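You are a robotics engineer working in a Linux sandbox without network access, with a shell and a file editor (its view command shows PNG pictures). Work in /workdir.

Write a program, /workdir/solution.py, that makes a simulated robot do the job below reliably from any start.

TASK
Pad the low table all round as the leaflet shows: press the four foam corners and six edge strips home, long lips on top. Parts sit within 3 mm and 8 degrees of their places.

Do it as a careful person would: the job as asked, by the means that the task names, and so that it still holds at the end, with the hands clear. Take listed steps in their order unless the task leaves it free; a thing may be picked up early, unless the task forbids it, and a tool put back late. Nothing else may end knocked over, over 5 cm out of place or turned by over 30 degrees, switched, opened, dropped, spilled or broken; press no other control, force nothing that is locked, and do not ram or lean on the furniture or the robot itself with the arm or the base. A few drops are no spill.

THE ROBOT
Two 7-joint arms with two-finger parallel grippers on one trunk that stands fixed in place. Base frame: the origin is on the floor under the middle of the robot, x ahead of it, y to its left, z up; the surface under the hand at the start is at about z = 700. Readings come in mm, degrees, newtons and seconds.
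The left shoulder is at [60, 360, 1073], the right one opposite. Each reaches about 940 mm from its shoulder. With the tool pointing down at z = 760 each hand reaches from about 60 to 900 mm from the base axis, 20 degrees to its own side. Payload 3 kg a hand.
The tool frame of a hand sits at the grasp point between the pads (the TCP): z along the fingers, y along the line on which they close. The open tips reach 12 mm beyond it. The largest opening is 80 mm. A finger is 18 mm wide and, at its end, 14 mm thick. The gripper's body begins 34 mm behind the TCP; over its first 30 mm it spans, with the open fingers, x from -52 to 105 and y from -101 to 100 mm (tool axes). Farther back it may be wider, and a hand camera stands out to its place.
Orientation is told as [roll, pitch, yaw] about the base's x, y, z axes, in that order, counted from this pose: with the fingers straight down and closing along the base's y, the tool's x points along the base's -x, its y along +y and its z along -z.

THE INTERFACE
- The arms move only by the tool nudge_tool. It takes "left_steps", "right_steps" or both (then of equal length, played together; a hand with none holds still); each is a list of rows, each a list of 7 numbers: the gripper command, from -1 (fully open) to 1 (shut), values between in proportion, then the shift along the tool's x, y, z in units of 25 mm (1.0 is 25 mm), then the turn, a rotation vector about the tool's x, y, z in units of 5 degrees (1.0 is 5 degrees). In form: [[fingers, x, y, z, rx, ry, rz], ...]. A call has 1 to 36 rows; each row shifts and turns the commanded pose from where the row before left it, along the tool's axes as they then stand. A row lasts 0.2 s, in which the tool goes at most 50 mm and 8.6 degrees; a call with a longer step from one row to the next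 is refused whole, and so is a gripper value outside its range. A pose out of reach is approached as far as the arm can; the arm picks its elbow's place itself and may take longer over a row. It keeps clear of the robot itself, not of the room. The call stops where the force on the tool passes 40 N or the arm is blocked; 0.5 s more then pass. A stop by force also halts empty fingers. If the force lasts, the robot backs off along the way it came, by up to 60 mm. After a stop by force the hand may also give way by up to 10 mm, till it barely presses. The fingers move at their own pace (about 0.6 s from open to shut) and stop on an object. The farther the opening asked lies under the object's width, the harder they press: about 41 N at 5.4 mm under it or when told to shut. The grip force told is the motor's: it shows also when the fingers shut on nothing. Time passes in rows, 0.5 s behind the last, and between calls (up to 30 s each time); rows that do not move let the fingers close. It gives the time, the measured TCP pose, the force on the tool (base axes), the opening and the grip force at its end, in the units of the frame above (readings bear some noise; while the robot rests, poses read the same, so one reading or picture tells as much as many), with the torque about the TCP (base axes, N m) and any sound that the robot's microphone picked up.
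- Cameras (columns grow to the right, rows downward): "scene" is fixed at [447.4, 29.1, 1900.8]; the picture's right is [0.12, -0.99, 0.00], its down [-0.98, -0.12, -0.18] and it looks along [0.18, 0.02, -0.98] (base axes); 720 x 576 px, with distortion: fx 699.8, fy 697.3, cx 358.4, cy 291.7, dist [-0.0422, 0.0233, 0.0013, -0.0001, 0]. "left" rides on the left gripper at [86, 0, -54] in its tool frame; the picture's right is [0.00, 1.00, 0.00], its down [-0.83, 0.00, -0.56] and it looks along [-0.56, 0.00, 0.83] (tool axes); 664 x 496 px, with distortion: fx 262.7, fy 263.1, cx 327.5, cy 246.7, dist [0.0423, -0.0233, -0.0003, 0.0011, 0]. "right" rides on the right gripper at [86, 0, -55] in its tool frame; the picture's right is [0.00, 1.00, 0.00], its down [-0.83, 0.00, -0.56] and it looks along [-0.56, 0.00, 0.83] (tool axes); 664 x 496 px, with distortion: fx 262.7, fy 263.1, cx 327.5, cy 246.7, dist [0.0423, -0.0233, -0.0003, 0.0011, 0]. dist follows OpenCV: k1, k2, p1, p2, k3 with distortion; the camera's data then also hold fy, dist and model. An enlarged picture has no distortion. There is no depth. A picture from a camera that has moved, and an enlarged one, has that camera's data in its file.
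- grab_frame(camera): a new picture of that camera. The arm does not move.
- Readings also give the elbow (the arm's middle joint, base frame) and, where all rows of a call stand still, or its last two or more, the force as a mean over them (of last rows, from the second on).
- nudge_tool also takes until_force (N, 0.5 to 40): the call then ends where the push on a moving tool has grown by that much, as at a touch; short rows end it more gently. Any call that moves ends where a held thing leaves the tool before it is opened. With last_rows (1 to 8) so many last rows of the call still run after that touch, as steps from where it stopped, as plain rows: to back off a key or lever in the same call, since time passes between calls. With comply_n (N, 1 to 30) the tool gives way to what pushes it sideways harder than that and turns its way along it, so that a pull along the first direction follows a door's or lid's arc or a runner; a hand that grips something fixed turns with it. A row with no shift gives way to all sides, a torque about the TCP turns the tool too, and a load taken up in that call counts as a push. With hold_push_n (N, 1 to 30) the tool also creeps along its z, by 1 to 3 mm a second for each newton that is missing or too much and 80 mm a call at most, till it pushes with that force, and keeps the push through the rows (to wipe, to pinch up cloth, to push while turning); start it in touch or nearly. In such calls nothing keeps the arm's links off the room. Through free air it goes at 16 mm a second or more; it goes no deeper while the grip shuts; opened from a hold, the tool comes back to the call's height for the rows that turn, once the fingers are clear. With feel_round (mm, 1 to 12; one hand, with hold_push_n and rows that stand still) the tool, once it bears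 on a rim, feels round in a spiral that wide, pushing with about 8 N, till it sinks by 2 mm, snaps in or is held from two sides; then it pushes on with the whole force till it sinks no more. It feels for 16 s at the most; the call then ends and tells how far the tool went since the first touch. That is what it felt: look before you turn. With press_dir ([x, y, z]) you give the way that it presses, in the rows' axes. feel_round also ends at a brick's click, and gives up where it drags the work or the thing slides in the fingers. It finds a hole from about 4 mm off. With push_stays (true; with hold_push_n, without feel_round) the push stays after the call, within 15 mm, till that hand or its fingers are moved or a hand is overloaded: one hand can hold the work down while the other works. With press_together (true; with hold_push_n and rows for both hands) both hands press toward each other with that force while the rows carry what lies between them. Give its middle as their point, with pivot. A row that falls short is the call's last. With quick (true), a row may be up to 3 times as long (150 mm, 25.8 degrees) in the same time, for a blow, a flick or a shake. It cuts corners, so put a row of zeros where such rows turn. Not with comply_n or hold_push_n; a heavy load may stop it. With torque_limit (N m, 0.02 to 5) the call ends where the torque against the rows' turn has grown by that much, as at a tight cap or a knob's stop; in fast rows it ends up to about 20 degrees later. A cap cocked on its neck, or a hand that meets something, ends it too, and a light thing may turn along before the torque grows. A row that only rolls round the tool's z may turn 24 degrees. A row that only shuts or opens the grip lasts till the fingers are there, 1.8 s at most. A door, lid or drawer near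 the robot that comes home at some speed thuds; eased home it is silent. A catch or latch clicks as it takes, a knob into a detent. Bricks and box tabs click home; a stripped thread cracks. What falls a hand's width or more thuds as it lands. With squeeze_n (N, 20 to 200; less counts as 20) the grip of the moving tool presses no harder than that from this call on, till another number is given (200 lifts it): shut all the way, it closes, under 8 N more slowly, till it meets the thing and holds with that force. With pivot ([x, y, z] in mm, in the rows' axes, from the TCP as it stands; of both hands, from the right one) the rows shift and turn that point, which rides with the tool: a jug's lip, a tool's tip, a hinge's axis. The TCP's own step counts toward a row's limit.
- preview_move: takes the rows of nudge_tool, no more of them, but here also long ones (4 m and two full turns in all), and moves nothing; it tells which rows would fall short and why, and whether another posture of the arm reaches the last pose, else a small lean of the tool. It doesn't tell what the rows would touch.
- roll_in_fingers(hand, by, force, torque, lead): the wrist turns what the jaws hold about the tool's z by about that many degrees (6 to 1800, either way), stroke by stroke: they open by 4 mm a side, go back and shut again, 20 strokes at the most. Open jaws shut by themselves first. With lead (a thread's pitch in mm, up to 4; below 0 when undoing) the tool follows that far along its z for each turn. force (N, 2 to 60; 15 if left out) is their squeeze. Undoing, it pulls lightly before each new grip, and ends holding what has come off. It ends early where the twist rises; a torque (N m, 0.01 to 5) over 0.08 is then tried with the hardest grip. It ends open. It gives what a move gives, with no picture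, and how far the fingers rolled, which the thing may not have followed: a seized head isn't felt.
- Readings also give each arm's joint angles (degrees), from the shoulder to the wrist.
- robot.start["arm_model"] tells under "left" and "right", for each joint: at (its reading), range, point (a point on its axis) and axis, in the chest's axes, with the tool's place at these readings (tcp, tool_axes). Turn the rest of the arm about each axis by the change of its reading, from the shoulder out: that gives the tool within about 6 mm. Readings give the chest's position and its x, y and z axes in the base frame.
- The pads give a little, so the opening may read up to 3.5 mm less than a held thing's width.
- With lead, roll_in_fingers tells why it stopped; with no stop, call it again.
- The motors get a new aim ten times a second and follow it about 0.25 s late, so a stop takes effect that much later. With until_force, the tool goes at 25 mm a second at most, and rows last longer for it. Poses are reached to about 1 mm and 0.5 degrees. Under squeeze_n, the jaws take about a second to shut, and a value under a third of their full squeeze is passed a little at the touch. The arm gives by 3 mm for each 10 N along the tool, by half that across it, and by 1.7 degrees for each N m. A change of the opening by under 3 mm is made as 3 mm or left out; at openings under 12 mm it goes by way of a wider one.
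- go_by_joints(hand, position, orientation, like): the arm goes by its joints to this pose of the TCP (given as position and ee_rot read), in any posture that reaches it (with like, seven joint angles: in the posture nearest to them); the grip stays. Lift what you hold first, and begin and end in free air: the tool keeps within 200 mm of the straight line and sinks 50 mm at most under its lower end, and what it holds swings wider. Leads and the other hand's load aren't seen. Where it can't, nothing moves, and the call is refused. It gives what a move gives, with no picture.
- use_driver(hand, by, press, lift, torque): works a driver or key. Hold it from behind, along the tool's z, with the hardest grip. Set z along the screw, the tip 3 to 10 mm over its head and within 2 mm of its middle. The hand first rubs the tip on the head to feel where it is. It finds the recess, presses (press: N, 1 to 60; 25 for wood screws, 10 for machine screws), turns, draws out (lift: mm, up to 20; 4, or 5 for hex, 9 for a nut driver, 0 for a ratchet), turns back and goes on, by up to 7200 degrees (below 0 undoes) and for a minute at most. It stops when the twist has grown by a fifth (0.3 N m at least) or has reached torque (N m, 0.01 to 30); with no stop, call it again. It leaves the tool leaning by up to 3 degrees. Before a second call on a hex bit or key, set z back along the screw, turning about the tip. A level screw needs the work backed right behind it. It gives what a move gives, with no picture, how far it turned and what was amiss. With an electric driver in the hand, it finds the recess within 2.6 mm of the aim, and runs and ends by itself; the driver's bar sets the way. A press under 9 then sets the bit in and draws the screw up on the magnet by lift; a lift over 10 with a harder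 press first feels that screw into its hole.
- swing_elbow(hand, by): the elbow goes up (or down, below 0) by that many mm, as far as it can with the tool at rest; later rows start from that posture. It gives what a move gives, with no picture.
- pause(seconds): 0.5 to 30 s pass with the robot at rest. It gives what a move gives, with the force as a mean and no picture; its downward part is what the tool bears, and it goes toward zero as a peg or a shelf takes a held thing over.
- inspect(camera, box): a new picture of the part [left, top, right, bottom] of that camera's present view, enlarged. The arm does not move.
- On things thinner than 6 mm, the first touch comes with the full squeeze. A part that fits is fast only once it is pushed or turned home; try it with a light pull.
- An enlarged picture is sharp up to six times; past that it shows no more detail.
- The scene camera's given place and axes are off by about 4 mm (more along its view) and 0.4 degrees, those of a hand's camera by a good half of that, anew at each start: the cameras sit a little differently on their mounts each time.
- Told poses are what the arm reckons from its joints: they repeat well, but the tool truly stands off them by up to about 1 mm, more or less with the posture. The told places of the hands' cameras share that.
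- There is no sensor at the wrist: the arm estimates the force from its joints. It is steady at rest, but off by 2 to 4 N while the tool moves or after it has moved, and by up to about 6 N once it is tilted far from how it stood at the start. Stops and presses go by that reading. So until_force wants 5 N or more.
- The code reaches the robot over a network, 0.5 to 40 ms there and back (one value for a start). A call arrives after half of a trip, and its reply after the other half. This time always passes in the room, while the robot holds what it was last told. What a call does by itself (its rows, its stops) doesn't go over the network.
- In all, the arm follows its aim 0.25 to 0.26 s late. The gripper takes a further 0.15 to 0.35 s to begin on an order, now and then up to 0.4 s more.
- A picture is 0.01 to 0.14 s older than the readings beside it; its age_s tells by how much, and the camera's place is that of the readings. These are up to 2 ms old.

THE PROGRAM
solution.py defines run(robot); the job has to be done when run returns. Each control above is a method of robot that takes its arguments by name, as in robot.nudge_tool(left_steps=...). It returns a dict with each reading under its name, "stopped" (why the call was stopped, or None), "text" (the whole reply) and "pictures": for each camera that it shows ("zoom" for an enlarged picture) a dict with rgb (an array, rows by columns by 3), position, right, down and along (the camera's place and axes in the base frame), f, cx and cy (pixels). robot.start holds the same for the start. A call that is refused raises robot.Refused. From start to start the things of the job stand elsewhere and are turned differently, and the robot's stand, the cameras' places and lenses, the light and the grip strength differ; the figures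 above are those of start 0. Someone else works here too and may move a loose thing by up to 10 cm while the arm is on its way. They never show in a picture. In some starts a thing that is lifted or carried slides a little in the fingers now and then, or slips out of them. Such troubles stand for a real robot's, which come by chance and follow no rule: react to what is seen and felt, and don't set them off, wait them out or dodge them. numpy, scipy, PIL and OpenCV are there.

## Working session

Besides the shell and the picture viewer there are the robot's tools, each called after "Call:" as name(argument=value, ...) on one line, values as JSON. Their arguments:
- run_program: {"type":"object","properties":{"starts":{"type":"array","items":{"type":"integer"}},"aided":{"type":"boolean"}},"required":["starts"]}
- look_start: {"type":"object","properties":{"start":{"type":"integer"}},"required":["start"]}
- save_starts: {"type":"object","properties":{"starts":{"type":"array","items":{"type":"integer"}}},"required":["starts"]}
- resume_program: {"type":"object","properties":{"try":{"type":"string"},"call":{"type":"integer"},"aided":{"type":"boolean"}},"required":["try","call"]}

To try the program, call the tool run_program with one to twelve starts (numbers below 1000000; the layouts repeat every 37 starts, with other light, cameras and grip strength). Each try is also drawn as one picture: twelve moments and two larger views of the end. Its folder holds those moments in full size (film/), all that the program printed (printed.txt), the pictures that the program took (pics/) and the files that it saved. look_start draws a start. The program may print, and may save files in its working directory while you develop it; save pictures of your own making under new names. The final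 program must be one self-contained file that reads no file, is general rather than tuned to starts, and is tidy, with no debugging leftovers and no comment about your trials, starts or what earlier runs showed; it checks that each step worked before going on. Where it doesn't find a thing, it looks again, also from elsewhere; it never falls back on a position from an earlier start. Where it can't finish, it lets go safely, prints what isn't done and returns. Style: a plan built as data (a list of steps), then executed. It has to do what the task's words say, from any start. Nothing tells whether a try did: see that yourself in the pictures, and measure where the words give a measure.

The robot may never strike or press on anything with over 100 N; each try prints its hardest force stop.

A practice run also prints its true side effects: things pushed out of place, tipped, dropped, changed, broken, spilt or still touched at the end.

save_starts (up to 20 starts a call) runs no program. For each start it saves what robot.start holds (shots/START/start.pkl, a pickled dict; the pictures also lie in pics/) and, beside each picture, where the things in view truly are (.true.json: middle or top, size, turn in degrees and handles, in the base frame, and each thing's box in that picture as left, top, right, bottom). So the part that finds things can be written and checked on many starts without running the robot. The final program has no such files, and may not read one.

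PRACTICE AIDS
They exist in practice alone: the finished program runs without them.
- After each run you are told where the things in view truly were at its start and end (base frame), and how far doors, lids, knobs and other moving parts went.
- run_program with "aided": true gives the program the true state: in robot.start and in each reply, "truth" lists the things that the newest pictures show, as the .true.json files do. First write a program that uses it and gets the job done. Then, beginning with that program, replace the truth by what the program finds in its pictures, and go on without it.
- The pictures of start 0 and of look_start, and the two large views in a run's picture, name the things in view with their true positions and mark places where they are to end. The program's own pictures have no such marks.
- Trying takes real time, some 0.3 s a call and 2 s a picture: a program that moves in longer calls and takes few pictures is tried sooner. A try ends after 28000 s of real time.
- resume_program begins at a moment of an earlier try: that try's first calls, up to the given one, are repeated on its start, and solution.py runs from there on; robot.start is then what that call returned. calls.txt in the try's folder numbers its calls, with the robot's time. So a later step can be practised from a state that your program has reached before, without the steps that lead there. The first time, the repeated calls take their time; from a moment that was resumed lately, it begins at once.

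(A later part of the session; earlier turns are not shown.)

```bash
cd /workdir; cat src/e_sight.py src/ee_search.py src/f_routes.py
```

```text
# ---------------------------------------------------------------- seeing

PINK = np.array([0.29, 0.03])  # the foam's log red/green and log green/blue
FINGER = Solid(box_points((-9.5, -0.5, -8), (9.5, 15, 10), 99),
               np.vstack([box_points((-10, 4, -8), (10, 16, -5), 99), box_points((-11, 8, -36), (11, 28, -22), 99)]))
PALM = Solid(box_points((-14, -104, -70), (14, 104, -34), 999))


@dataclass(eq=False)
class Camera:
    """What has been learned about a camera: how its mount is off, and its colour cast."""
    pose: np.ndarray = field(default_factory=shift)
    cast: np.ndarray = field(default_factory=lambda: np.zeros(2))


class View:
    """A picture without distortion, and where the robot was when it was taken."""

    def __init__(self, picture, camera, hands, owner):
        self.camera, self.owner = camera, owner
        self.focal = np.array([picture["f"], picture.get("fy", picture["f"])])
        self.centre = np.array([picture["cx"], picture["cy"]])
        matrix = np.r_[np.c_[np.diag(self.focal), self.centre], [[0, 0, 1]]]
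        self.size = np.array(picture["rgb"].shape[1::-1])
        maps = cv2.initUndistortRectifyMap(matrix, np.array(picture["dist"]), None, matrix, self.size, cv2.CV_32FC1)
        self.rgb = cv2.remap(np.float32(picture["rgb"]), *maps, cv2.INTER_LINEAR, borderMode=cv2.BORDER_REPLICATE)
        self.told = shift(*picture["position"])
        self.told[:3, :3] = Rotation.from_matrix(np.c_[picture["right"], picture["down"], picture["along"]]).as_matrix()
        self.tools = {hand: hand.pose for hand in hands}
        self.openings = {hand: hand.opening for hand in hands}
        self.widths = {hand: hand.opening + 2 + 0.1 * hand.read("gripper_force") for hand in hands}
        self.beads = np.vstack([np.c_[hand.arm.spheres(hand.joints)[0], hand.arm.beads[:, 3]]
                                for hand in hands if hand is not owner])
        self.classify()

    def chroma(self):
        logs = np.log(cv2.GaussianBlur(self.rgb, (0, 0), 0.7) + 4)
        return logs[..., :2] - logs[..., 1:]

    def learn_cast(self):
        """Takes the camera's colour cast from the bright foam in this picture."""
        chroma, bright = self.chroma(), self.rgb[..., 0]
        foam = (chroma[..., 0] - chroma[..., 1] > 0.13) & (chroma[..., 0] > 0.16) & (bright > 70)
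        foam = cv2.erode(np.uint8(foam), np.ones((5, 5))) > 0
        if foam.sum() > 400:
            self.camera.cast = np.median(chroma[foam & (bright > np.median(bright[foam]))], axis=0) - PINK
            self.classify()

    def classify(self):
        """How much each pixel, from 0 to 1, has the foam's and the table's colour."""
        gains = np.float32(np.exp([-self.camera.cast[0], 0, self.camera.cast[1]]))
        red, green, blue = np.moveaxis(cv2.GaussianBlur(self.rgb, (0, 0), 0.8) * gains, 2, 0)
        pink = red - green - 0.8 * np.maximum(green - blue, 0)
        foam = pink[pink > 0.12 * green + 5]
        pink /= 0.8 * np.median(foam) if len(foam) > 200 else 0.2 * green.mean() + 4
        overexposed = self.rgb[..., 0] > 243
        for _ in range(12):
            pink = np.where(overexposed, cv2.dilate(pink, np.ones((5, 5))), pink)
        yellow = np.minimum(green - blue - 0.8 * np.maximum(red - green, 0), 4 * (red - green) + 0.2 * green) / (0.2 * green + 6)
        shaded_yellow = np.minimum(np.log((green + 4) / (blue + 4)) - 0.36, np.log((red + 4) / (green + 4))) / 0.16
        self.colours = {"pink": np.clip(pink, 0, 1), "yellow": np.clip(np.maximum(yellow, shaded_yellow), 0, 1)}

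    @property
    def pose(self):
        return self.told @ self.camera.pose

    def frame_of(self, thing):
        """Where the thing was, in the camera's frame."""
        if thing.carrier in self.tools:
            squash = np.diag([1, min(1, self.widths[thing.carrier] / thing.grip.width), 1, 1])
            return inverse(self.pose) @ self.tools[thing.carrier] @ squash @ thing.pose
        return inverse(self.pose) @ thing.place

    def pixels(self, points):
        """Where points of the camera's frame show."""
        return self.centre + self.focal * points[..., :2] / np.maximum(points[..., 2:], 1)

    def rays(self, pixels):
        return np.c_[(pixels - self.centre) / self.focal, np.ones(len(pixels))]

    def inside(self, pixels, margin=10):
        return ((pixels > margin) & (pixels < self.size - 1 - margin)).all(axis=-1)

    def read(self, image, pixels):
        grid = np.float32(pixels).reshape(len(pixels), -1, 2)
        values = [cv2.remap(image, grid[k:k + 30000], None, cv2.INTER_LINEAR) for k in range(0, len(grid), 30000)]
        return np.concatenate(values).reshape(pixels.shape[:-1] + image.shape[2:])

    def robot_depth(self, rays):
        """How far along each ray the robot itself gets in the way."""
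        centres = apply(inverse(self.pose), self.beads[:, :3])
        along = unit(rays) @ centres.T
        covered = ((centres ** 2).sum(axis=1) - along ** 2 < (self.beads[:, 3] + 8) ** 2) & (along > 0)
        depth = np.where(covered, along - self.beads[:, 3], np.inf).min(axis=1) / np.linalg.norm(rays, axis=1)
        if self.owner:
            tool, half = inverse(self.pose) @ self.tools[self.owner], self.openings[self.owner] / 2
            for solid, frame in ((PALM, tool), (FINGER, tool @ shift(y=half)),
                                 (FINGER, tool @ turn("z", 180) @ shift(y=half))):
                depth = np.minimum(depth, cast(solid, frame, rays)[0])
        return depth

    def render(self, pixels, things):
        """For each pixel: the depth, the number of the thing that shows (-1 for none) and its normal."""
        rays = self.rays(pixels)
        hits = [cast(thing.solid, self.frame_of(thing), rays) for thing in things]
        depths, normals = map(np.array, zip(*hits))
        first, each = depths.argmin(axis=0), np.arange(len(rays))
        return depths[first, each], np.where(np.isfinite(depths[first, each]), first, -1), normals[first, each]

    def outline(self, thing, things):
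        """Points of the thing where its colour should end in this picture, and the way across that edge."""
        frame = self.frame_of(thing)
        edges, outward = thing.solid.outline(np.linalg.inv(frame)[:3, 3])
        marks = np.cumsum(np.linalg.norm(edges[:, 1] - edges[:, 0], axis=1))
        along = np.arange(0.5, marks[-1], 3.0 if thing.kind == "table" else 2.0)
        edge = np.searchsorted(marks, along)
        way = unit(edges[edge, 1] - edges[edge, 0])
        points = edges[edge, 1] - way * (marks[edge] - along)[:, None]
        seen = apply(frame, points)
        pixels = self.pixels(seen)
        across = unit(self.pixels(apply(frame, points + 0.1 * way)) - pixels) @ [[0, 1], [-1, 0]]
        across *= np.sign(((self.pixels(apply(frame, points + 0.1 * outward[edge])) - pixels) * across).sum(axis=1))[:, None]
        keep = np.flatnonzero((seen[:, 2] > 15) & self.inside(pixels, 12))
        keep = keep[np.unique((pixels[keep] // 4) @ (1, 999), return_index=True)[1]]
        if len(keep):
            probes = np.vstack([pixels[keep] + offset * across[keep] for offset in (-3, -0.7, 1, 3.5)])
            depth, shown, _ = self.render(probes, things)
            shown = shown.reshape(4, -1)
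            alike = np.array([other.colour == thing.colour for other in things] + [False])
            front = depth.reshape(4, -1)[2:] > seen[keep, 2] - 15
            free = self.robot_depth(self.rays(probes)).reshape(4, -1) > seen[keep, 2] + 25
            keep = keep[(shown[:2] == things.index(thing)).all(axis=0) & ~alike[shown[2:]].any(axis=0)
                        & front.all(axis=0) & free.all(axis=0)]
        return points[keep], across[keep]

    def find_edges(self, pixels, across, colour, reach):
        """How far across each pixel the colour really ends, and whether it was found to end."""
        steps = np.arange(-reach - 3, reach + 4)
        line = self.read(self.colours[colour], pixels[:, None] + steps[:, None] * across[:, None])
        sums = line[:, :-2] + line[:, 1:-1] + line[:, 2:]
        fall = (sums[:, :-4] - sums[:, 4:]) / 3
        best = (fall * np.exp(-0.5 * (steps[3:-3] / (1.5 * reach)) ** 2)).argmax(axis=1)
        offset = steps[3:-3][best].astype(float)
        fall, before = fall[np.arange(len(best)), best], sums[np.arange(len(best)), best] / 3
        found = (fall > np.maximum(0.5 * before, 0.25)) & self.inside(pixels + offset[:, None] * across)
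        for span in (3.0, 2.0):
            fine = offset[:, None] + np.linspace(-span, span, 13)
            line = self.read(self.rgb, pixels[:, None] + fine[..., None] * across[:, None]) ** 1.6
            change = (np.diff(line, axis=1) ** 2).sum(axis=2) + 1e-6
            offset = (change * (fine[:, 1:] + fine[:, :-1]) / 2).sum(axis=1) / change.sum(axis=1)
        return offset, found


def cast(solid, frame, rays):
    back = np.linalg.inv(frame)
    depth, normals = solid.hit(back[:3, 3], rays @ back[:3, :3].T)
    return depth, normals @ frame[:3, :3].T


def pixel_slope(view, seen, across):
    """How many pixels each point goes across its edge for a millimetre along each of the camera's axes."""
    slope = across * view.focal / seen[:, 2:]
    return np.c_[slope, -(slope * seen[:, :2]).sum(axis=1) / seen[:, 2]]


def match_edges(view, thing, things, reach, focus):
    """Points of the thing's outline, for each the line in the picture on which it should lie, and how much it counts."""
    points, across = view.outline(thing, things)
    if not len(points):
        return points, across, np.zeros(0), np.zeros(0), 0
    pixels = view.pixels(apply(view.frame_of(thing), points))
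    offset, found = view.find_edges(pixels, across, thing.colour, reach)
    counts = np.ones(len(points))
    if focus is not None:
        counts /= 1 + (np.linalg.norm(apply(thing.place, points) - focus, axis=1) / 115) ** 4
    return points[found], across[found], ((pixels * across).sum(axis=1) + offset)[found], counts[found], counts.sum()


def fit(doubts, views, things, reaches=(12, 6, 3, 2), focus=None):
    """Moves things and camera mounts until the outlines lie on the pictures' edges, above all near the focus.

    doubts gives, for each that may move, how far it may be off along and about its own axes.
    Returns the share of the outlines that then fit, and how many points that are.
    """
    free = list(doubts)
    first = [item.pose for item in free]
    weights = np.concatenate([1 / np.r_[doubt[:3], np.radians(doubt[3:])] for doubt in doubts.values()])
    moving = [thing for thing in things if thing.colour and (thing in doubts or thing.carrier in doubts)]
    for reach in reaches:
        edges = [(view, thing, *match_edges(view, thing, things, reach, focus)) for view in views for thing in moving]
        for _ in range(3):
            rows = [np.diag(weights)]
            errors = [weights * np.concatenate([untwist(inverse(a) @ item.pose) for a, item in zip(first, free)])]
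            good = 0
            for view, thing, points, across, lines, counts, _ in edges:
                seen = apply(view.frame_of(thing), points)
                error = (view.pixels(seen) * across).sum(axis=1) - lines
                slope = pixel_slope(view, seen, across)
                row = np.zeros((len(points), len(weights)))
                for k, item in enumerate(free):
                    if item in (thing, thing.carrier, view.camera):
                        frame, sign = (shift(), -1) if item is view.camera else (view.frame_of(item), 1)
                        local = sign * slope @ frame[:3, :3]
                        row[:, 6 * k:6 * k + 6] = np.c_[local, np.cross(apply(inverse(frame), seen), local)]
                trust = 0.5 * counts / np.sqrt(1 + (3 * error / reach) ** 2)
                rows.append(row * trust[:, None])
                errors.append(error * trust)
                good += counts @ (np.abs(error) < np.maximum(1.2, 0.7 * view.focal[0] / seen[:, 2]))
            step = np.linalg.lstsq(np.vstack(rows), -np.concatenate(errors), rcond=None)[0]
            for k, item in enumerate(free):
                item.pose = item.pose @ twist(step[6 * k:6 * k + 6])
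    return good / max(sum(each[-1] for each in edges), 1), int(good)


# Straight pieces of the outline of a wide open finger, on the face that the camera sees (tool y, z).
FINGER_OUTLINE = [((44.0, 9.2), (52.5, 9.2)), ((54.5, 7.0), (54.5, -4.5)), ((56.8, -8.4), (66.0, -21.4))]


def align_camera(view):
    """Finds where a hand's camera sits from the open fingers against the table's top; tells whether they fit."""
    ends = np.array([[(9.0, side * y, z) for y, z in line] for line in FINGER_OUTLINE for side in (1, -1)])
    points = np.linspace(ends[:, 0], ends[:, 1], 10).reshape(-1, 3)
    inward = np.cross(np.tile(unit(ends[:, 1] - ends[:, 0]), (10, 1)), (1, 0, 0)) * np.sign(points[:, 1:2])
    for reach in (18, 18, 8, 3, 2):
        tool = inverse(view.pose) @ view.tools[view.owner]
        seen = apply(tool, points)
        pixels = view.pixels(seen)
        along = unit(view.pixels(apply(tool, points + 0.1 * np.cross(inward, (1, 0, 0)))) - pixels)
        across = along @ [[0, 1], [-1, 0]]
        across *= np.sign(((view.pixels(apply(tool, points + 0.1 * inward)) - pixels) * across).sum(axis=1))[:, None]
        offset, found = view.find_edges(pixels, across, "yellow", reach)
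        slope = pixel_slope(view, seen, across)
        step = least_squares(lambda x: np.r_[(slope @ x + offset)[found], x / 20], np.zeros(3), loss="soft_l1").x
        view.camera.pose = view.camera.pose @ shift(*step)
    return (found & (np.abs(offset) < 1)).mean() > 0.7


# ---------------------------------------------------------------- searching

CELL = 4.0
CELLS = np.stack(np.meshgrid(np.arange(220, 1040, CELL), np.arange(-680, 760, CELL), indexing="ij"), axis=-1)


def from_above(views, colour, level, things):
    """A map of a level plane: 1 where the pictures show the colour, -1 where they do not, 0 where it is hidden."""
    cells = np.c_[CELLS.reshape(-1, 2), np.full(CELLS[..., 0].size, level)]
    votes, voters = np.zeros(len(cells)), np.zeros(len(cells))
    for view in views:
        seen = apply(inverse(view.pose), cells)
        pixels = view.pixels(seen)
        shown = np.flatnonzero(view.inside(pixels) & (seen[:, 2] > 50))
        shown = shown[view.robot_depth(view.rays(pixels[shown])) > seen[shown, 2]]
        if things:
            shown = shown[view.render(pixels[shown], things)[0] > seen[shown, 2] + 20]
        weight = 1 / seen[shown, 2] ** 2
        votes[shown] += weight * (2 * view.read(view.colours[colour], pixels[shown]) - 1)
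        voters[shown] += weight
    return np.float32(votes / np.maximum(voters, 1e-12)).reshape(CELLS.shape[:2])


def matches(chart, solid, level):
    """The places on the map where the solid's outline from above fits, the best first."""
    size = int(np.linalg.norm(solid.high) / CELL) + 7
    cells = CELL * np.mgrid[-size:size + 1, -size:size + 1].reshape(2, -1).T
    yaws = np.arange(0, 360, 240 / size)
    scores = []
    for yaw in yaws:
        depth = cast(solid, shift(z=1e4) @ turn("z", yaw), np.c_[cells / 1e4, np.ones(len(cells))])[0]
        inside = np.float32(np.isfinite(depth)).reshape(2 * size + 1, -1)
        around = cv2.dilate(inside, np.ones((11, 11))) - cv2.dilate(inside, np.ones((5, 5)))
        scores.append(cv2.filter2D(chart, -1, 0.6 * inside / inside.sum() - 0.4 * around / around.sum()))
    yaws, scores = yaws[np.argmax(scores, axis=0)], np.max(scores, axis=0)
    while scores.max() > 0.4:
        spot = np.unravel_index(scores.argmax(), scores.shape)
        yield shift(*CELLS[spot], level) @ turn("z", yaws[spot])
        scores[np.linalg.norm(CELLS - CELLS[spot], axis=2) < 32] = 0


# ---------------------------------------------------------------- keeping clear

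def spread_over(poses, points):
    """The points of a frame at each of its poses."""
    poses = np.asarray(poses).reshape(-1, 4, 4)
    return np.einsum("nij,pj->npi", poses[:, :3, :3], points) + poses[:, None, :3, 3]


def apply_each(poses, point):
    return spread_over(poses, [point])[:, 0]


def room_for(points, things, radii=0.0):
    """For each row of points, the least distance to any of the things."""
    room = np.full(len(points), 1e3)
    for thing in things:
        room = np.minimum(room, (thing.solid.distance(apply(inverse(thing.place), points)) - radii).min(axis=1))
    return room


def room_for_arm(arm, poses, joints, things):
    """The least distance of the gripper's body and of the arm's links from the things."""
    links = arm.beads[:, 3] > 45
    return np.minimum(room_for(spread_over(poses, HAND_SHELL), things),
                      room_for(arm.spheres(joints)[:, links], things, arm.beads[links, 3]))


def room_between(arm, joints, other, other_joints):
    """The least distance between two arms, for each pair of their postures."""
    theirs = other.spheres(other_joints)
    radii = arm.beads[:, 3, None] + np.tile(other.beads[:, 3], len(theirs))
    return np.array([(cdist(mine, theirs.reshape(-1, 3)) - radii).min(axis=0).reshape(len(theirs), -1).min(axis=1)
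                     for mine in arm.spheres(joints)])


def swing(start, goal, long_way):
    """Poses from start to goal, turning about the upright either way round."""
    first, last = heading(start[:3, 1]), heading(goal[:3, 1])
    yaw = wrap(last - first)
    yaw -= 360 * np.sign(yaw) * long_way
    unturned = shift(*goal[:3, 3]) @ turn("z", -yaw) @ shift(*-goal[:3, 3]) @ goal
    length, angle = gap(start, unturned)
    count = int(np.ceil(max(length / 40, (abs(yaw) + angle) / 8, 1)))
    way = [between(start, unturned, (k + 1) / count) for k in range(count)]
    for k, pose in enumerate(way):
        pose[:3, :3] = turn("z", yaw * (k + 1) / count)[:3, :3] @ pose[:3, :3]
    return way


def follow(arm, way, joints):
    """The postures along a way, or None where the arm cannot follow it."""
    postures = []
    for pose in way:
        joints, there = arm.solve(pose, joints, rounds=6, elbow_up=0)
        if not there[0] or arm.slack(joints)[0] < 3:
            return None
        postures.append(joints[0])
    return np.array(postures)


def routes(arm, start, goal, cruise):
    """Ways up from the start, across and down to the goal, the plainest first."""
    side = arm.points[0] * (1, 0.9, 1) + (430, 0, 0)
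    for extra, detour in ((0, False), (-40, False), (90, False), (0, True), (200, False), (120, True)):
        up, over = (raised(pose, max(cruise + extra - pose[2, 3], 0)) for pose in (start, goal))
        for long_way in (False, True):
            across = swing(up, over, long_way)
            if detour:
                middle = across[len(across) // 2]
                middle = shift(*(side - middle[:3, 3]) * (1, 1, 0)) @ middle
                across = swing(up, middle, False) + swing(middle, over, False)
            yield divide([start, up], 35, 8) + across + divide([over, goal], 35, 8)


def plan_route(hand, goal, cruise, things):
    """A way to the goal that keeps the arm and its load off the things and the other arm, or None."""
    other = hand.body.other(hand)
    held = [thing for thing in things if thing.carrier is hand]
    others = [thing for thing in things if thing.carrier is not hand]
    load = np.vstack([finger_shell(hand.asked)] + [apply(thing.pose, thing.solid.points) for thing in held])
    for way in routes(hand.arm, hand.pose, goal, cruise):
        poses = [hand.pose] + way
        joints = follow(hand.arm, poses, hand.joints)
        if joints is not None:
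            rooms = (room_between(hand.arm, joints, other.arm, other.joints)[:, 0],
                     room_for_arm(hand.arm, poses, joints, others), room_for(spread_over(poses, load), others))
            if all(room.min() > min(20, room[0] - 4, room[-1] - 4) for room in rooms) and rooms[0][-1] > 8:
                return way
    return None
```

```bash
cd /workdir; cat src/g_grips.py src/h_choices.py src/i_room.py
```

```text
# ---------------------------------------------------------------- grips and seats

BEST_LEAN = {"strip": 22, "corner": 16}
SQUEEZE = {"strip": 11.0, "corner": 20.0}  # how far the fingers squash the foam


@dataclass(eq=False)
class Grip:
    pose: np.ndarray  # of the tool, in the guard's frame
    width: float
    cost: float


def grip_on(kind, lean, rake, flip, leg=1, tip=7.0):
    """A grip from above whose finger on the open side stays over the table's top.

    A strip is taken across, a corner between the end of one leg and the back of the other.  The hand
    leans outwards, so that the pads face each other through the foam, and may be raked sideways.
    """
    frame = shift() if kind == "strip" else shift(CORNER_TIP) @ turn("z", 45 * leg) @ shift(y=-20 * leg)
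    tool = turn("y", -lean) @ turn("x", -rake * flip) @ turn("z", 90 * flip) @ FINGERS_DOWN
    across = turn("y", -lean)[:3, 0]
    points = apply(inverse(frame), SOLIDS[kind].points)
    back, front = (points @ across).min(), (points @ across).max()
    width = front - back
    tool = shift(*across * (back + front) / 2) @ tool
    fingers = apply(tool, finger_shell(width - 6.5))
    lowest = fingers[fingers @ across > (back + front) / 2, 2].min()
    tool = shift(*turn("y", -lean)[:3, 2] * (tip - lowest) / np.cos(np.radians(lean))) @ tool
    poorly_seen = flip != leg if kind == "corner" else 0.5 * (rake > 0)
    return Grip(frame @ tool, width, (rake / 30) ** 2 + ((lean - BEST_LEAN[kind]) / 7) ** 2 + poorly_seen)


GRIPS = {"strip": [grip_on("strip", lean, rake, flip, tip=6.3)
                   for lean in (15, 20, 26) for rake in (-15, 0, 15, 30) for flip in (1, -1)],
         "corner": [grip_on("corner", lean, rake, flip, leg)
                    for lean in (11, 15) for rake in (-10, 0, 15, 30) for flip in (1, -1) for leg in (1, -1)]}


def slid(guard):
    """Whether a guard has sunk or tipped in the fingers so far that it should be taken anew."""
    step = untwist(guard.grip.pose @ guard.pose)
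    return step[2] < -3 or np.degrees(np.linalg.norm(step[3:5])) > 9


@dataclass(eq=False)
class Block:
    pose: np.ndarray  # of the tool, in the table's frame
    outward: np.ndarray
    opening: float
    cost: float

    def at(self, table, out=0.0, up=0.0):
        return table.pose @ shift(*out * self.outward + up * UP) @ self.pose


@dataclass(eq=False)
class Seat:
    name: str
    kind: str
    pose: np.ndarray  # of the guard, in the table's frame
    leeway: float = 0.0  # how far along the edge the guard is set off its place, away from a single neighbour
    earlier: list = None
    blocks: list = None

    def at(self, table, out=0.0, up=0.0):
        return table.pose @ self.pose @ shift(-out, 0, up)


def table_with(table, seats):
    """The table and its legs, with guards on these seats."""
    return [table, Thing("legs", shift(), table), *(Thing(seat.kind, seat.pose, table) for seat in seats)]


def blocks_behind(kind, place, things):
    """Ways to set the fingers just behind the edge, or astride the corner, at a guard's place on the table."""
    if kind == "corner":
        options = itertools.product([30], [0], range(-24, 37, 12), [0], (0, 180))
    else:
        options = [*itertools.product([50], (0, -35, 35), (-20, -5, 10, 25), [0], (0, 180)),
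                   *itertools.product([0], [0], [10], range(-30, 31, 15), (90, -90))]
    blocks = []
    for opening, aside, lean, rake, yaw in options:
        finger = [(x, opening / 2 + y, z) for x in (-9, 9) for z in range(-20, 13) for y in (0, max(14, 9.2 - 0.8 * z))]
        fingers = np.array([finger, np.multiply(finger, (1, -1, 1))])
        pose = place @ shift(-60, aside, -1) @ turn("y", -lean) @ turn("x", rake) @ turn("z", yaw) @ FINGERS_DOWN
        for _ in range(8):
            room = room_for(apply(pose, fingers), things) - 1.2
            pose = shift(*room.min() * place[:3, 0]) @ pose
        if room.max() < 1 or not opening:
            cost = (lean / 30) ** 2 + (rake / 35) ** 2 + (aside / 45) ** 2 + 0.4 * (not opening)
            blocks.append(Block(pose, -place[:3, 0], opening, cost))
    return blocks


def leaflet():
    """The seats in the leaflet's order."""
    x, y = TOP_SIZE[:2] / 2 - 6.0
    inset = -CORNER_TIP / np.sqrt(2) - FOAM / 2
    ends = (("one", 1), ("the other", -1))

    def corners(title, side):
        return [Seat(f"{name} corner of the {title} long side", "corner",
                     shift(end * (x - inset), side * (y - inset)) @ turn("z", heading((-end, -side))))
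                for name, end in ends]

    def long_strips(title, side):
        return [Seat(f"{name} strip of the {title} long side", "strip",
                     shift(end * (STRIP_LENGTH / 2 + 0.4), side * y) @ turn("z", -90 * side), -1.5 * side * (end > 0))
                for name, end in ends]

    short_strips = [Seat(f"the strip of {name} short side", "strip", shift(end * x) @ turn("z", 90 + 90 * end))
                    for name, end in ends]
    seats = (corners("first", -1) + long_strips("first", -1) + corners("second", 1) + short_strips
             + long_strips("second", 1))
    for number, seat in enumerate(seats):
        seat.earlier = seats[:number]
        across = turn("z", 180) @ seat.pose
        if seat.kind == "strip":
            across = seat.pose @ shift(-2 * seat.pose[:3, 3] @ seat.pose[:3, 0]) @ turn("z", 180)
        seat.blocks = blocks_behind(seat.kind, across, table_with(Thing("table", shift()), seat.earlier))
    return seats


# ---------------------------------------------------------------- choosing

OUTSIDE = {"strip": 40.0, "corner": 34.0}  # how far from its seat a guard comes down to the table's height
HOVER = 80.0
OUT_OF_QUESTION = 1e3
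NEAREST_FOOT = 365.0  # no foot of the table is set down nearer to the robot, where the bench ends


def ease(hand, poses, things, opening=None):
    """Postures for these tool poses, and how awkward or tight each is."""
    poses = np.asarray(poses).reshape(-1, 4, 4)
    joints, cost = np.zeros((len(poses), 7)), np.full(len(poses), np.inf)
    near = np.linalg.norm(apply_each(poses, (0, 0, -207)) - hand.arm.points[0], axis=1) < 830
    if near.any():
        joints[near], cost[near] = hand.arm.reach(poses[near])
    near = np.isfinite(cost)
    if near.any():
        room = room_for_arm(hand.arm, poses[near], joints[near], things)
        if opening is not None:
            room = np.minimum(room, 10 + room_for(spread_over(poses[near], finger_shell(opening)), things))
        cost[near] += np.where(room < 5, np.inf, (np.maximum(16 - room, 0) / 10) ** 2)
    return joints, cost


def backdrop_poses(hand, table):
    """Tool poses in which the hand's camera sees the open fingers against the table's top, the easiest first."""
    options = list(itertools.product((-60, 0, 60), (-30, 0, 30), range(-90, 91, 15), (28, 12)))
    poses = np.array([shift(*apply(table.pose, (x, y, 0))) @ turn("z", yaw) @ turn("y", pitch) @ FINGERS_DOWN
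                      @ shift(68, 0, -43) for x, y, yaw, pitch in options])
    rims = [(0, y, z) for y in (-70, 70) for z in (-22, 14)]
    eyes, rims = np.split(spread_over(inverse(table.pose) @ poses, [(86, 0, -54), *rims]), [1], axis=1)
    behind = eyes + (rims - eyes) * eyes[..., 2:] / (eyes - rims)[..., 2:]
    beyond = np.maximum(np.abs(behind[..., :2]) - TOP_SIZE[:2] / 2, 0).sum(axis=(1, 2))
    cost = ease(hand, poses, [table], 80)[1] + (beyond / 40) ** 2
    cost += [(np.hypot(x, y) / 300) ** 2 + (yaw / 300) ** 2 for x, y, yaw, _ in options]
    return [poses[k] for k in np.argsort(cost) if np.isfinite(cost[k])]


def rate_blocks(hand, blocks, postures, table, things):
    """For each posture of the other arm, how hard it is for this hand to take up each of the blocks."""
    poses = [block.at(table, *stop) for stop in ((0, 0), (8, HOVER)) for block in blocks]
    joints, cost = ease(hand, poses, things)
    usable = np.tile(np.isfinite(cost).reshape(2, -1).all(axis=0), 2)
    room = np.zeros((len(postures), len(cost)))
    if usable.any():
        room[:, usable] = room_between(hand.body.other(hand).arm, postures, hand.arm, joints[usable])
    cost = cost + np.where(room < 14, np.inf, (np.maximum(65 - room, 0) / 28) ** 2)
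    return cost.reshape(len(postures), 2, -1).max(axis=1) + [block.cost for block in blocks]


def rate_seat(hand, seat, table, others, blocked=True):
    """For each grip, how hard it is to bring a guard to this seat while the other hand backs the table up."""
    stops = [seat.at(table, *stop) for stop in ((0, 0), (OUTSIDE[seat.kind], 0), (OUTSIDE[seat.kind], HOVER))]
    poses = [stop @ grip.pose for stop in stops for grip in GRIPS[seat.kind]]
    things = table_with(table, seat.earlier) + others
    joints, cost = ease(hand, poses, things)
    cost = cost.reshape(len(stops), -1).max(axis=0)
    usable = np.flatnonzero(np.isfinite(cost))
    if blocked and len(usable):
        postures = joints.reshape(len(stops), -1, 7)[::2, usable].reshape(-1, 7)
        blocks = rate_blocks(hand.body.other(hand), seat.blocks, postures, table, things).reshape(2, len(usable), -1)
        cost[usable] += blocks.max(axis=0).min(axis=1) / 2
    return cost


def rate_pick(hand, guard, things):
    """For each grip, how hard it is to take this guard from where it lies."""
    grips = GRIPS[guard.kind]
    things = [thing for thing in things if thing is not guard] + [floor_under(guard)]
    poses = [raised(guard.pose @ grip.pose, height) for grip in grips for height in (0, 45, 90, 135)]
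    cost = ease(hand, poses, things, min(80, grips[0].width + 14))[1].reshape(len(grips), -1).max(axis=1)
    return cost + [grip.cost for grip in grips]


def spots_on(table, kind):
    """Poses in which a guard stands upright on the table's top; a strip lies along the slope, where it cannot roll."""
    yaws = (90, -90, 60, -60, 120, -120) if kind == "strip" else range(0, 360, 45)
    return [table.pose @ shift(x, 0, (TOP_SIZE[2] + FOAM) / 2) @ turn("z", yaw) for x in (0, -75, 75) for yaw in yaws]


def rate_spots(hand, spots, kind, grips, things):
    """For each of these tool poses on a guard, how hard it is to set the guard down at each spot."""
    taken = room_for(spread_over(spots, SOLIDS[kind].points), [thing for thing in things if thing.colour == "pink"]) < 25
    poses = [raised(spot @ grip, height) for grip in grips for spot in spots for height in (0, 60)]
    return ease(hand, poses, things)[1].reshape(len(grips), len(spots), 2).max(axis=2) + np.where(taken, np.inf, 0)


def floor_under(guard):
    return Thing("floor", shift(z=apply(guard.pose, guard.solid.points)[:, 2].min()))


def share_out(hands, seats, guards, table, others, picks):
    """Gives each seat a guard, a hand and a grip so that all of them go as easily as may be.

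    picks(seat, hand, guard) rates the grips on a guard.  Returns (cost, hand, guard, grip) for each seat.
    """
    options = {}
    for seat, hand in itertools.product(seats, hands):
        at_seat = rate_seat(hand, seat, table, others)
        for guard in guards:
            if guard.kind == seat.kind:
                cost = np.minimum(at_seat + picks(seat, hand, guard), OUT_OF_QUESTION)
                option = cost.min(), hand, guard, GRIPS[guard.kind][cost.argmin()]
                options[seat, guard] = min(option, options.get((seat, guard), option), key=lambda each: each[0])
    nothing = (OUT_OF_QUESTION, None, None, None)
    costs = [[options.get((seat, guard), nothing)[0] for guard in guards] for seat in seats]
    given = dict(zip(*linear_sum_assignment(np.reshape(costs, (len(seats), len(guards))))))
    return [options.get((seat, guards[given[k]]), nothing) if k in given else nothing for k, seat in enumerate(seats)]


def bearing_poses(table, padded):
    """Poses of the left and the right hand in which the table's top rests between their slanted fingers."""
    quarter = max(range(4), key=lambda k: (table @ turn("z", 90 * k))[1, 0])
    rim = shift(8.5, 0, -9.6) if padded else shift(-3.5, 0, -TOP_SIZE[2] / 2)
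    hand = shift(TOP_SIZE[quarter % 2] / 2) @ rim @ turn("y", 25) @ turn("z", 180) @ FINGERS_DOWN @ shift(9, 0, 2)
    return [table @ turn("z", 90 * quarter + half_turn) @ hand for half_turn in (0, 180)]


def moved(pose, by, yaw):
    return shift(*(pose[:3, 3] + by)) @ turn("z", yaw) @ shift(*-pose[:3, 3]) @ pose


def out_of_place(pose, home):
    return np.linalg.norm((pose - home)[:2, 3]) > 45 or abs(wrap(heading(pose[:, 0]) - heading(home[:, 0]))) > 27


def best_work_place(hands, seats, guards, table, fixtures):
    """The pose nearest to the table's own in which all its seats are within easy reach."""
    def bother(move):
        length, yaw = np.hypot(*move[:2]), move[2]
        return 0.3 * any(move) + 0.4 * (length > 45) + (length / 250) ** 2 + (yaw / 70) ** 2

    sides = [guard.pose[1, 3] for guard in guards]
    off_centre = 0.4 * (min(sides) + max(sides)) - table.pose[1, 3]
    moves = itertools.product((0, -35, -65, -95, -125, -155), {0, off_centre * (abs(off_centre) > 25)}, (0, 12, -12, 23, -23))
    best = np.inf, table.pose
    for move in sorted(moves, key=bother):
        if bother(move) >= best[0]:
            break
        there = Thing("table", moved(table.pose, (*move[:2], 0), move[2]))
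        things = table_with(there, seats[-1].earlier) + fixtures
        total = bother(move)
        if any(move):
            crowded = any(room_for(spread_over(guard.pose, guard.solid.points), things)[0] < 25 for guard in guards)
            if crowded or apply(there.pose, SOLIDS["legs"].points)[:, 0].min() < NEAREST_FOOT:
                continue
            total += sum(ease(hand, pose, [])[1][0] / 4 for hand, pose in zip(hands, bearing_poses(there.pose, False)))
        far = max((seat for seat in seats if seat.kind == "strip"), key=lambda seat: seat.at(there)[0, 3])
        if total + min(rate_seat(hand, far, there, fixtures, blocked=False).min() for hand in hands) - 0.9 >= best[0]:
            continue
        picks = {(hand, guard): rate_pick(hand, guard, things) for hand in hands for guard in guards}
        costs = [cost for cost, *_ in share_out(hands, seats, guards, there, fixtures, lambda _, *pair: picks[pair])]
        total += np.linalg.norm(np.maximum(np.subtract(costs, 1.0), 0))
        best = min(best, (total, there.pose), key=lambda each: each[0])
    return best[1]


# ---------------------------------------------------------------- what the robot knows of the room

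BENCH = 700.0
WANTED = {"strip": 6, "corner": 4}
# The ways in which a guard can lie, the upright one first.
RESTS = {kind: [turn("z", yaw) @ turn("y", roll) for roll in rolls for yaw in (0, 180)]
         for kind, rolls in (("strip", (0, 62, -90)), ("corner", (0, 180)))}


class Room:
    def __init__(self, body):
        self.body = body
        self.cameras = {hand: Camera() for hand in body.hands}
        self.table = None
        self.guards = []
        self.fixtures = []

    @property
    def things(self):
        return [self.table, Thing("legs", shift(), self.table), *self.fixtures, *self.guards] if self.table else []

    def carried_by(self, carrier):
        return [guard for guard in self.guards if guard.carrier is carrier]

    def missing(self, kind):
        return WANTED[kind] - sum(guard.kind == kind for guard in self.guards)

    def look(self, hand):
        picture = self.body.call("grab_frame", camera=hand.name)["pictures"][hand.name]
        return View(picture, self.cameras[hand], self.body.hands, hand)

    def refit(self, thing, views, doubt, reaches=(12, 6, 3, 2), focus=None):
        """Corrects the thing's pose by the pictures; leaves it and tells so if they do not show it there."""
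        before = thing.pose
        share, count = fit({thing: doubt}, views, self.things, reaches, focus)
        if share < 0.5 or count < 20:
            thing.pose = before
            return False
        return True

    def find_table(self, views):
        known = self.table is not None
        self.table = self.table or Thing("table", shift(z=BENCH + TABLE_HEIGHT))
        if known and self.refit(self.table, views, (10, 10, 5, 3, 3, 5), (20, 10, 5, 3, 2)):
            return True
        before = self.table.pose
        chart = from_above(views, "yellow", before[2, 3], [])
        for pose in itertools.islice(matches(chart, self.table.solid, before[2, 3]), 3):
            self.table.pose = pose @ turn("z", 180 * (pose[:3, 0] @ before[:3, 0] < 0))
            if self.refit(self.table, views, (30, 30, 20, 8, 8, 8), (25, 12, 6, 3, 2)):
                return True
        self.table.pose = before
        self.table = self.table if known else None
        return False

    def find_guards(self, views):
        """Looks for the missing guards round the table's feet and on its top."""
        top = self.table.pose[2, 3] + TOP_SIZE[2] / 2
        for ground, kind in itertools.product((top - TABLE_HEIGHT + 4, top), WANTED):
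            if self.missing(kind):
                chart = from_above(views, "pink", ground + FOAM / 2, self.things)
                for pose in matches(chart, SOLIDS[kind], ground + FOAM / 2):
                    over_top = (np.abs(apply(inverse(self.table.pose), pose[:3, 3])[:2]) < TOP_SIZE[:2] / 2).all()
                    if self.missing(kind) and (over_top or ground < top):
                        found = self.identify(kind, pose, views)
                        self.guards += [guard for _, guard in sorted(found, key=lambda each: -each[0] - 0.25 * each[1].upright)[:1]]

    def identify(self, kind, pose, views):
        """Tries each way of lying at this place; returns the guards that fit and how well, the best first."""
        level = shift(*pose[:3, 3]) @ turn("z", heading(pose[:, 1]) - 90)
        found = []
        for rest in RESTS[kind]:
            guard = Thing(kind, level @ rest)
            share, count = fit({guard: (12, 12, 12, 4, 4, 12)}, views, self.things + [guard], (8, 4, 2))
            alone = room_for(spread_over(guard.pose, 0.7 * guard.solid.points), self.guards)[0] > 0
            if share > 0.62 and count >= 25 and alone:
                found.append((share, guard))
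        return sorted(found, key=lambda each: -each[0])

    def turn_strips_alike(self):
        """From afar a strip hardly shows where it is open; until a closer look it counts as lying like most."""
        strips = [guard for guard in self.guards if guard.kind == "strip"]
        mouths = sum(strip.pose[:3, 0] for strip in strips)
        for strip in strips:
            strip.pose = strip.pose @ turn("z", 180 * (strip.pose[:3, 0] @ mouths < 0))

    def keep_off_leaflet(self):
        """The leaflet leans back from just behind the guards, between their two groups."""
        x, y, z = np.array([guard.pose[:3, 3] for guard in self.guards]).T
        self.fixtures = [Thing("leaflet", shift(x.max() + 80, (y.min() + y.max()) / 2, np.median(z) - FOAM / 2))]
```

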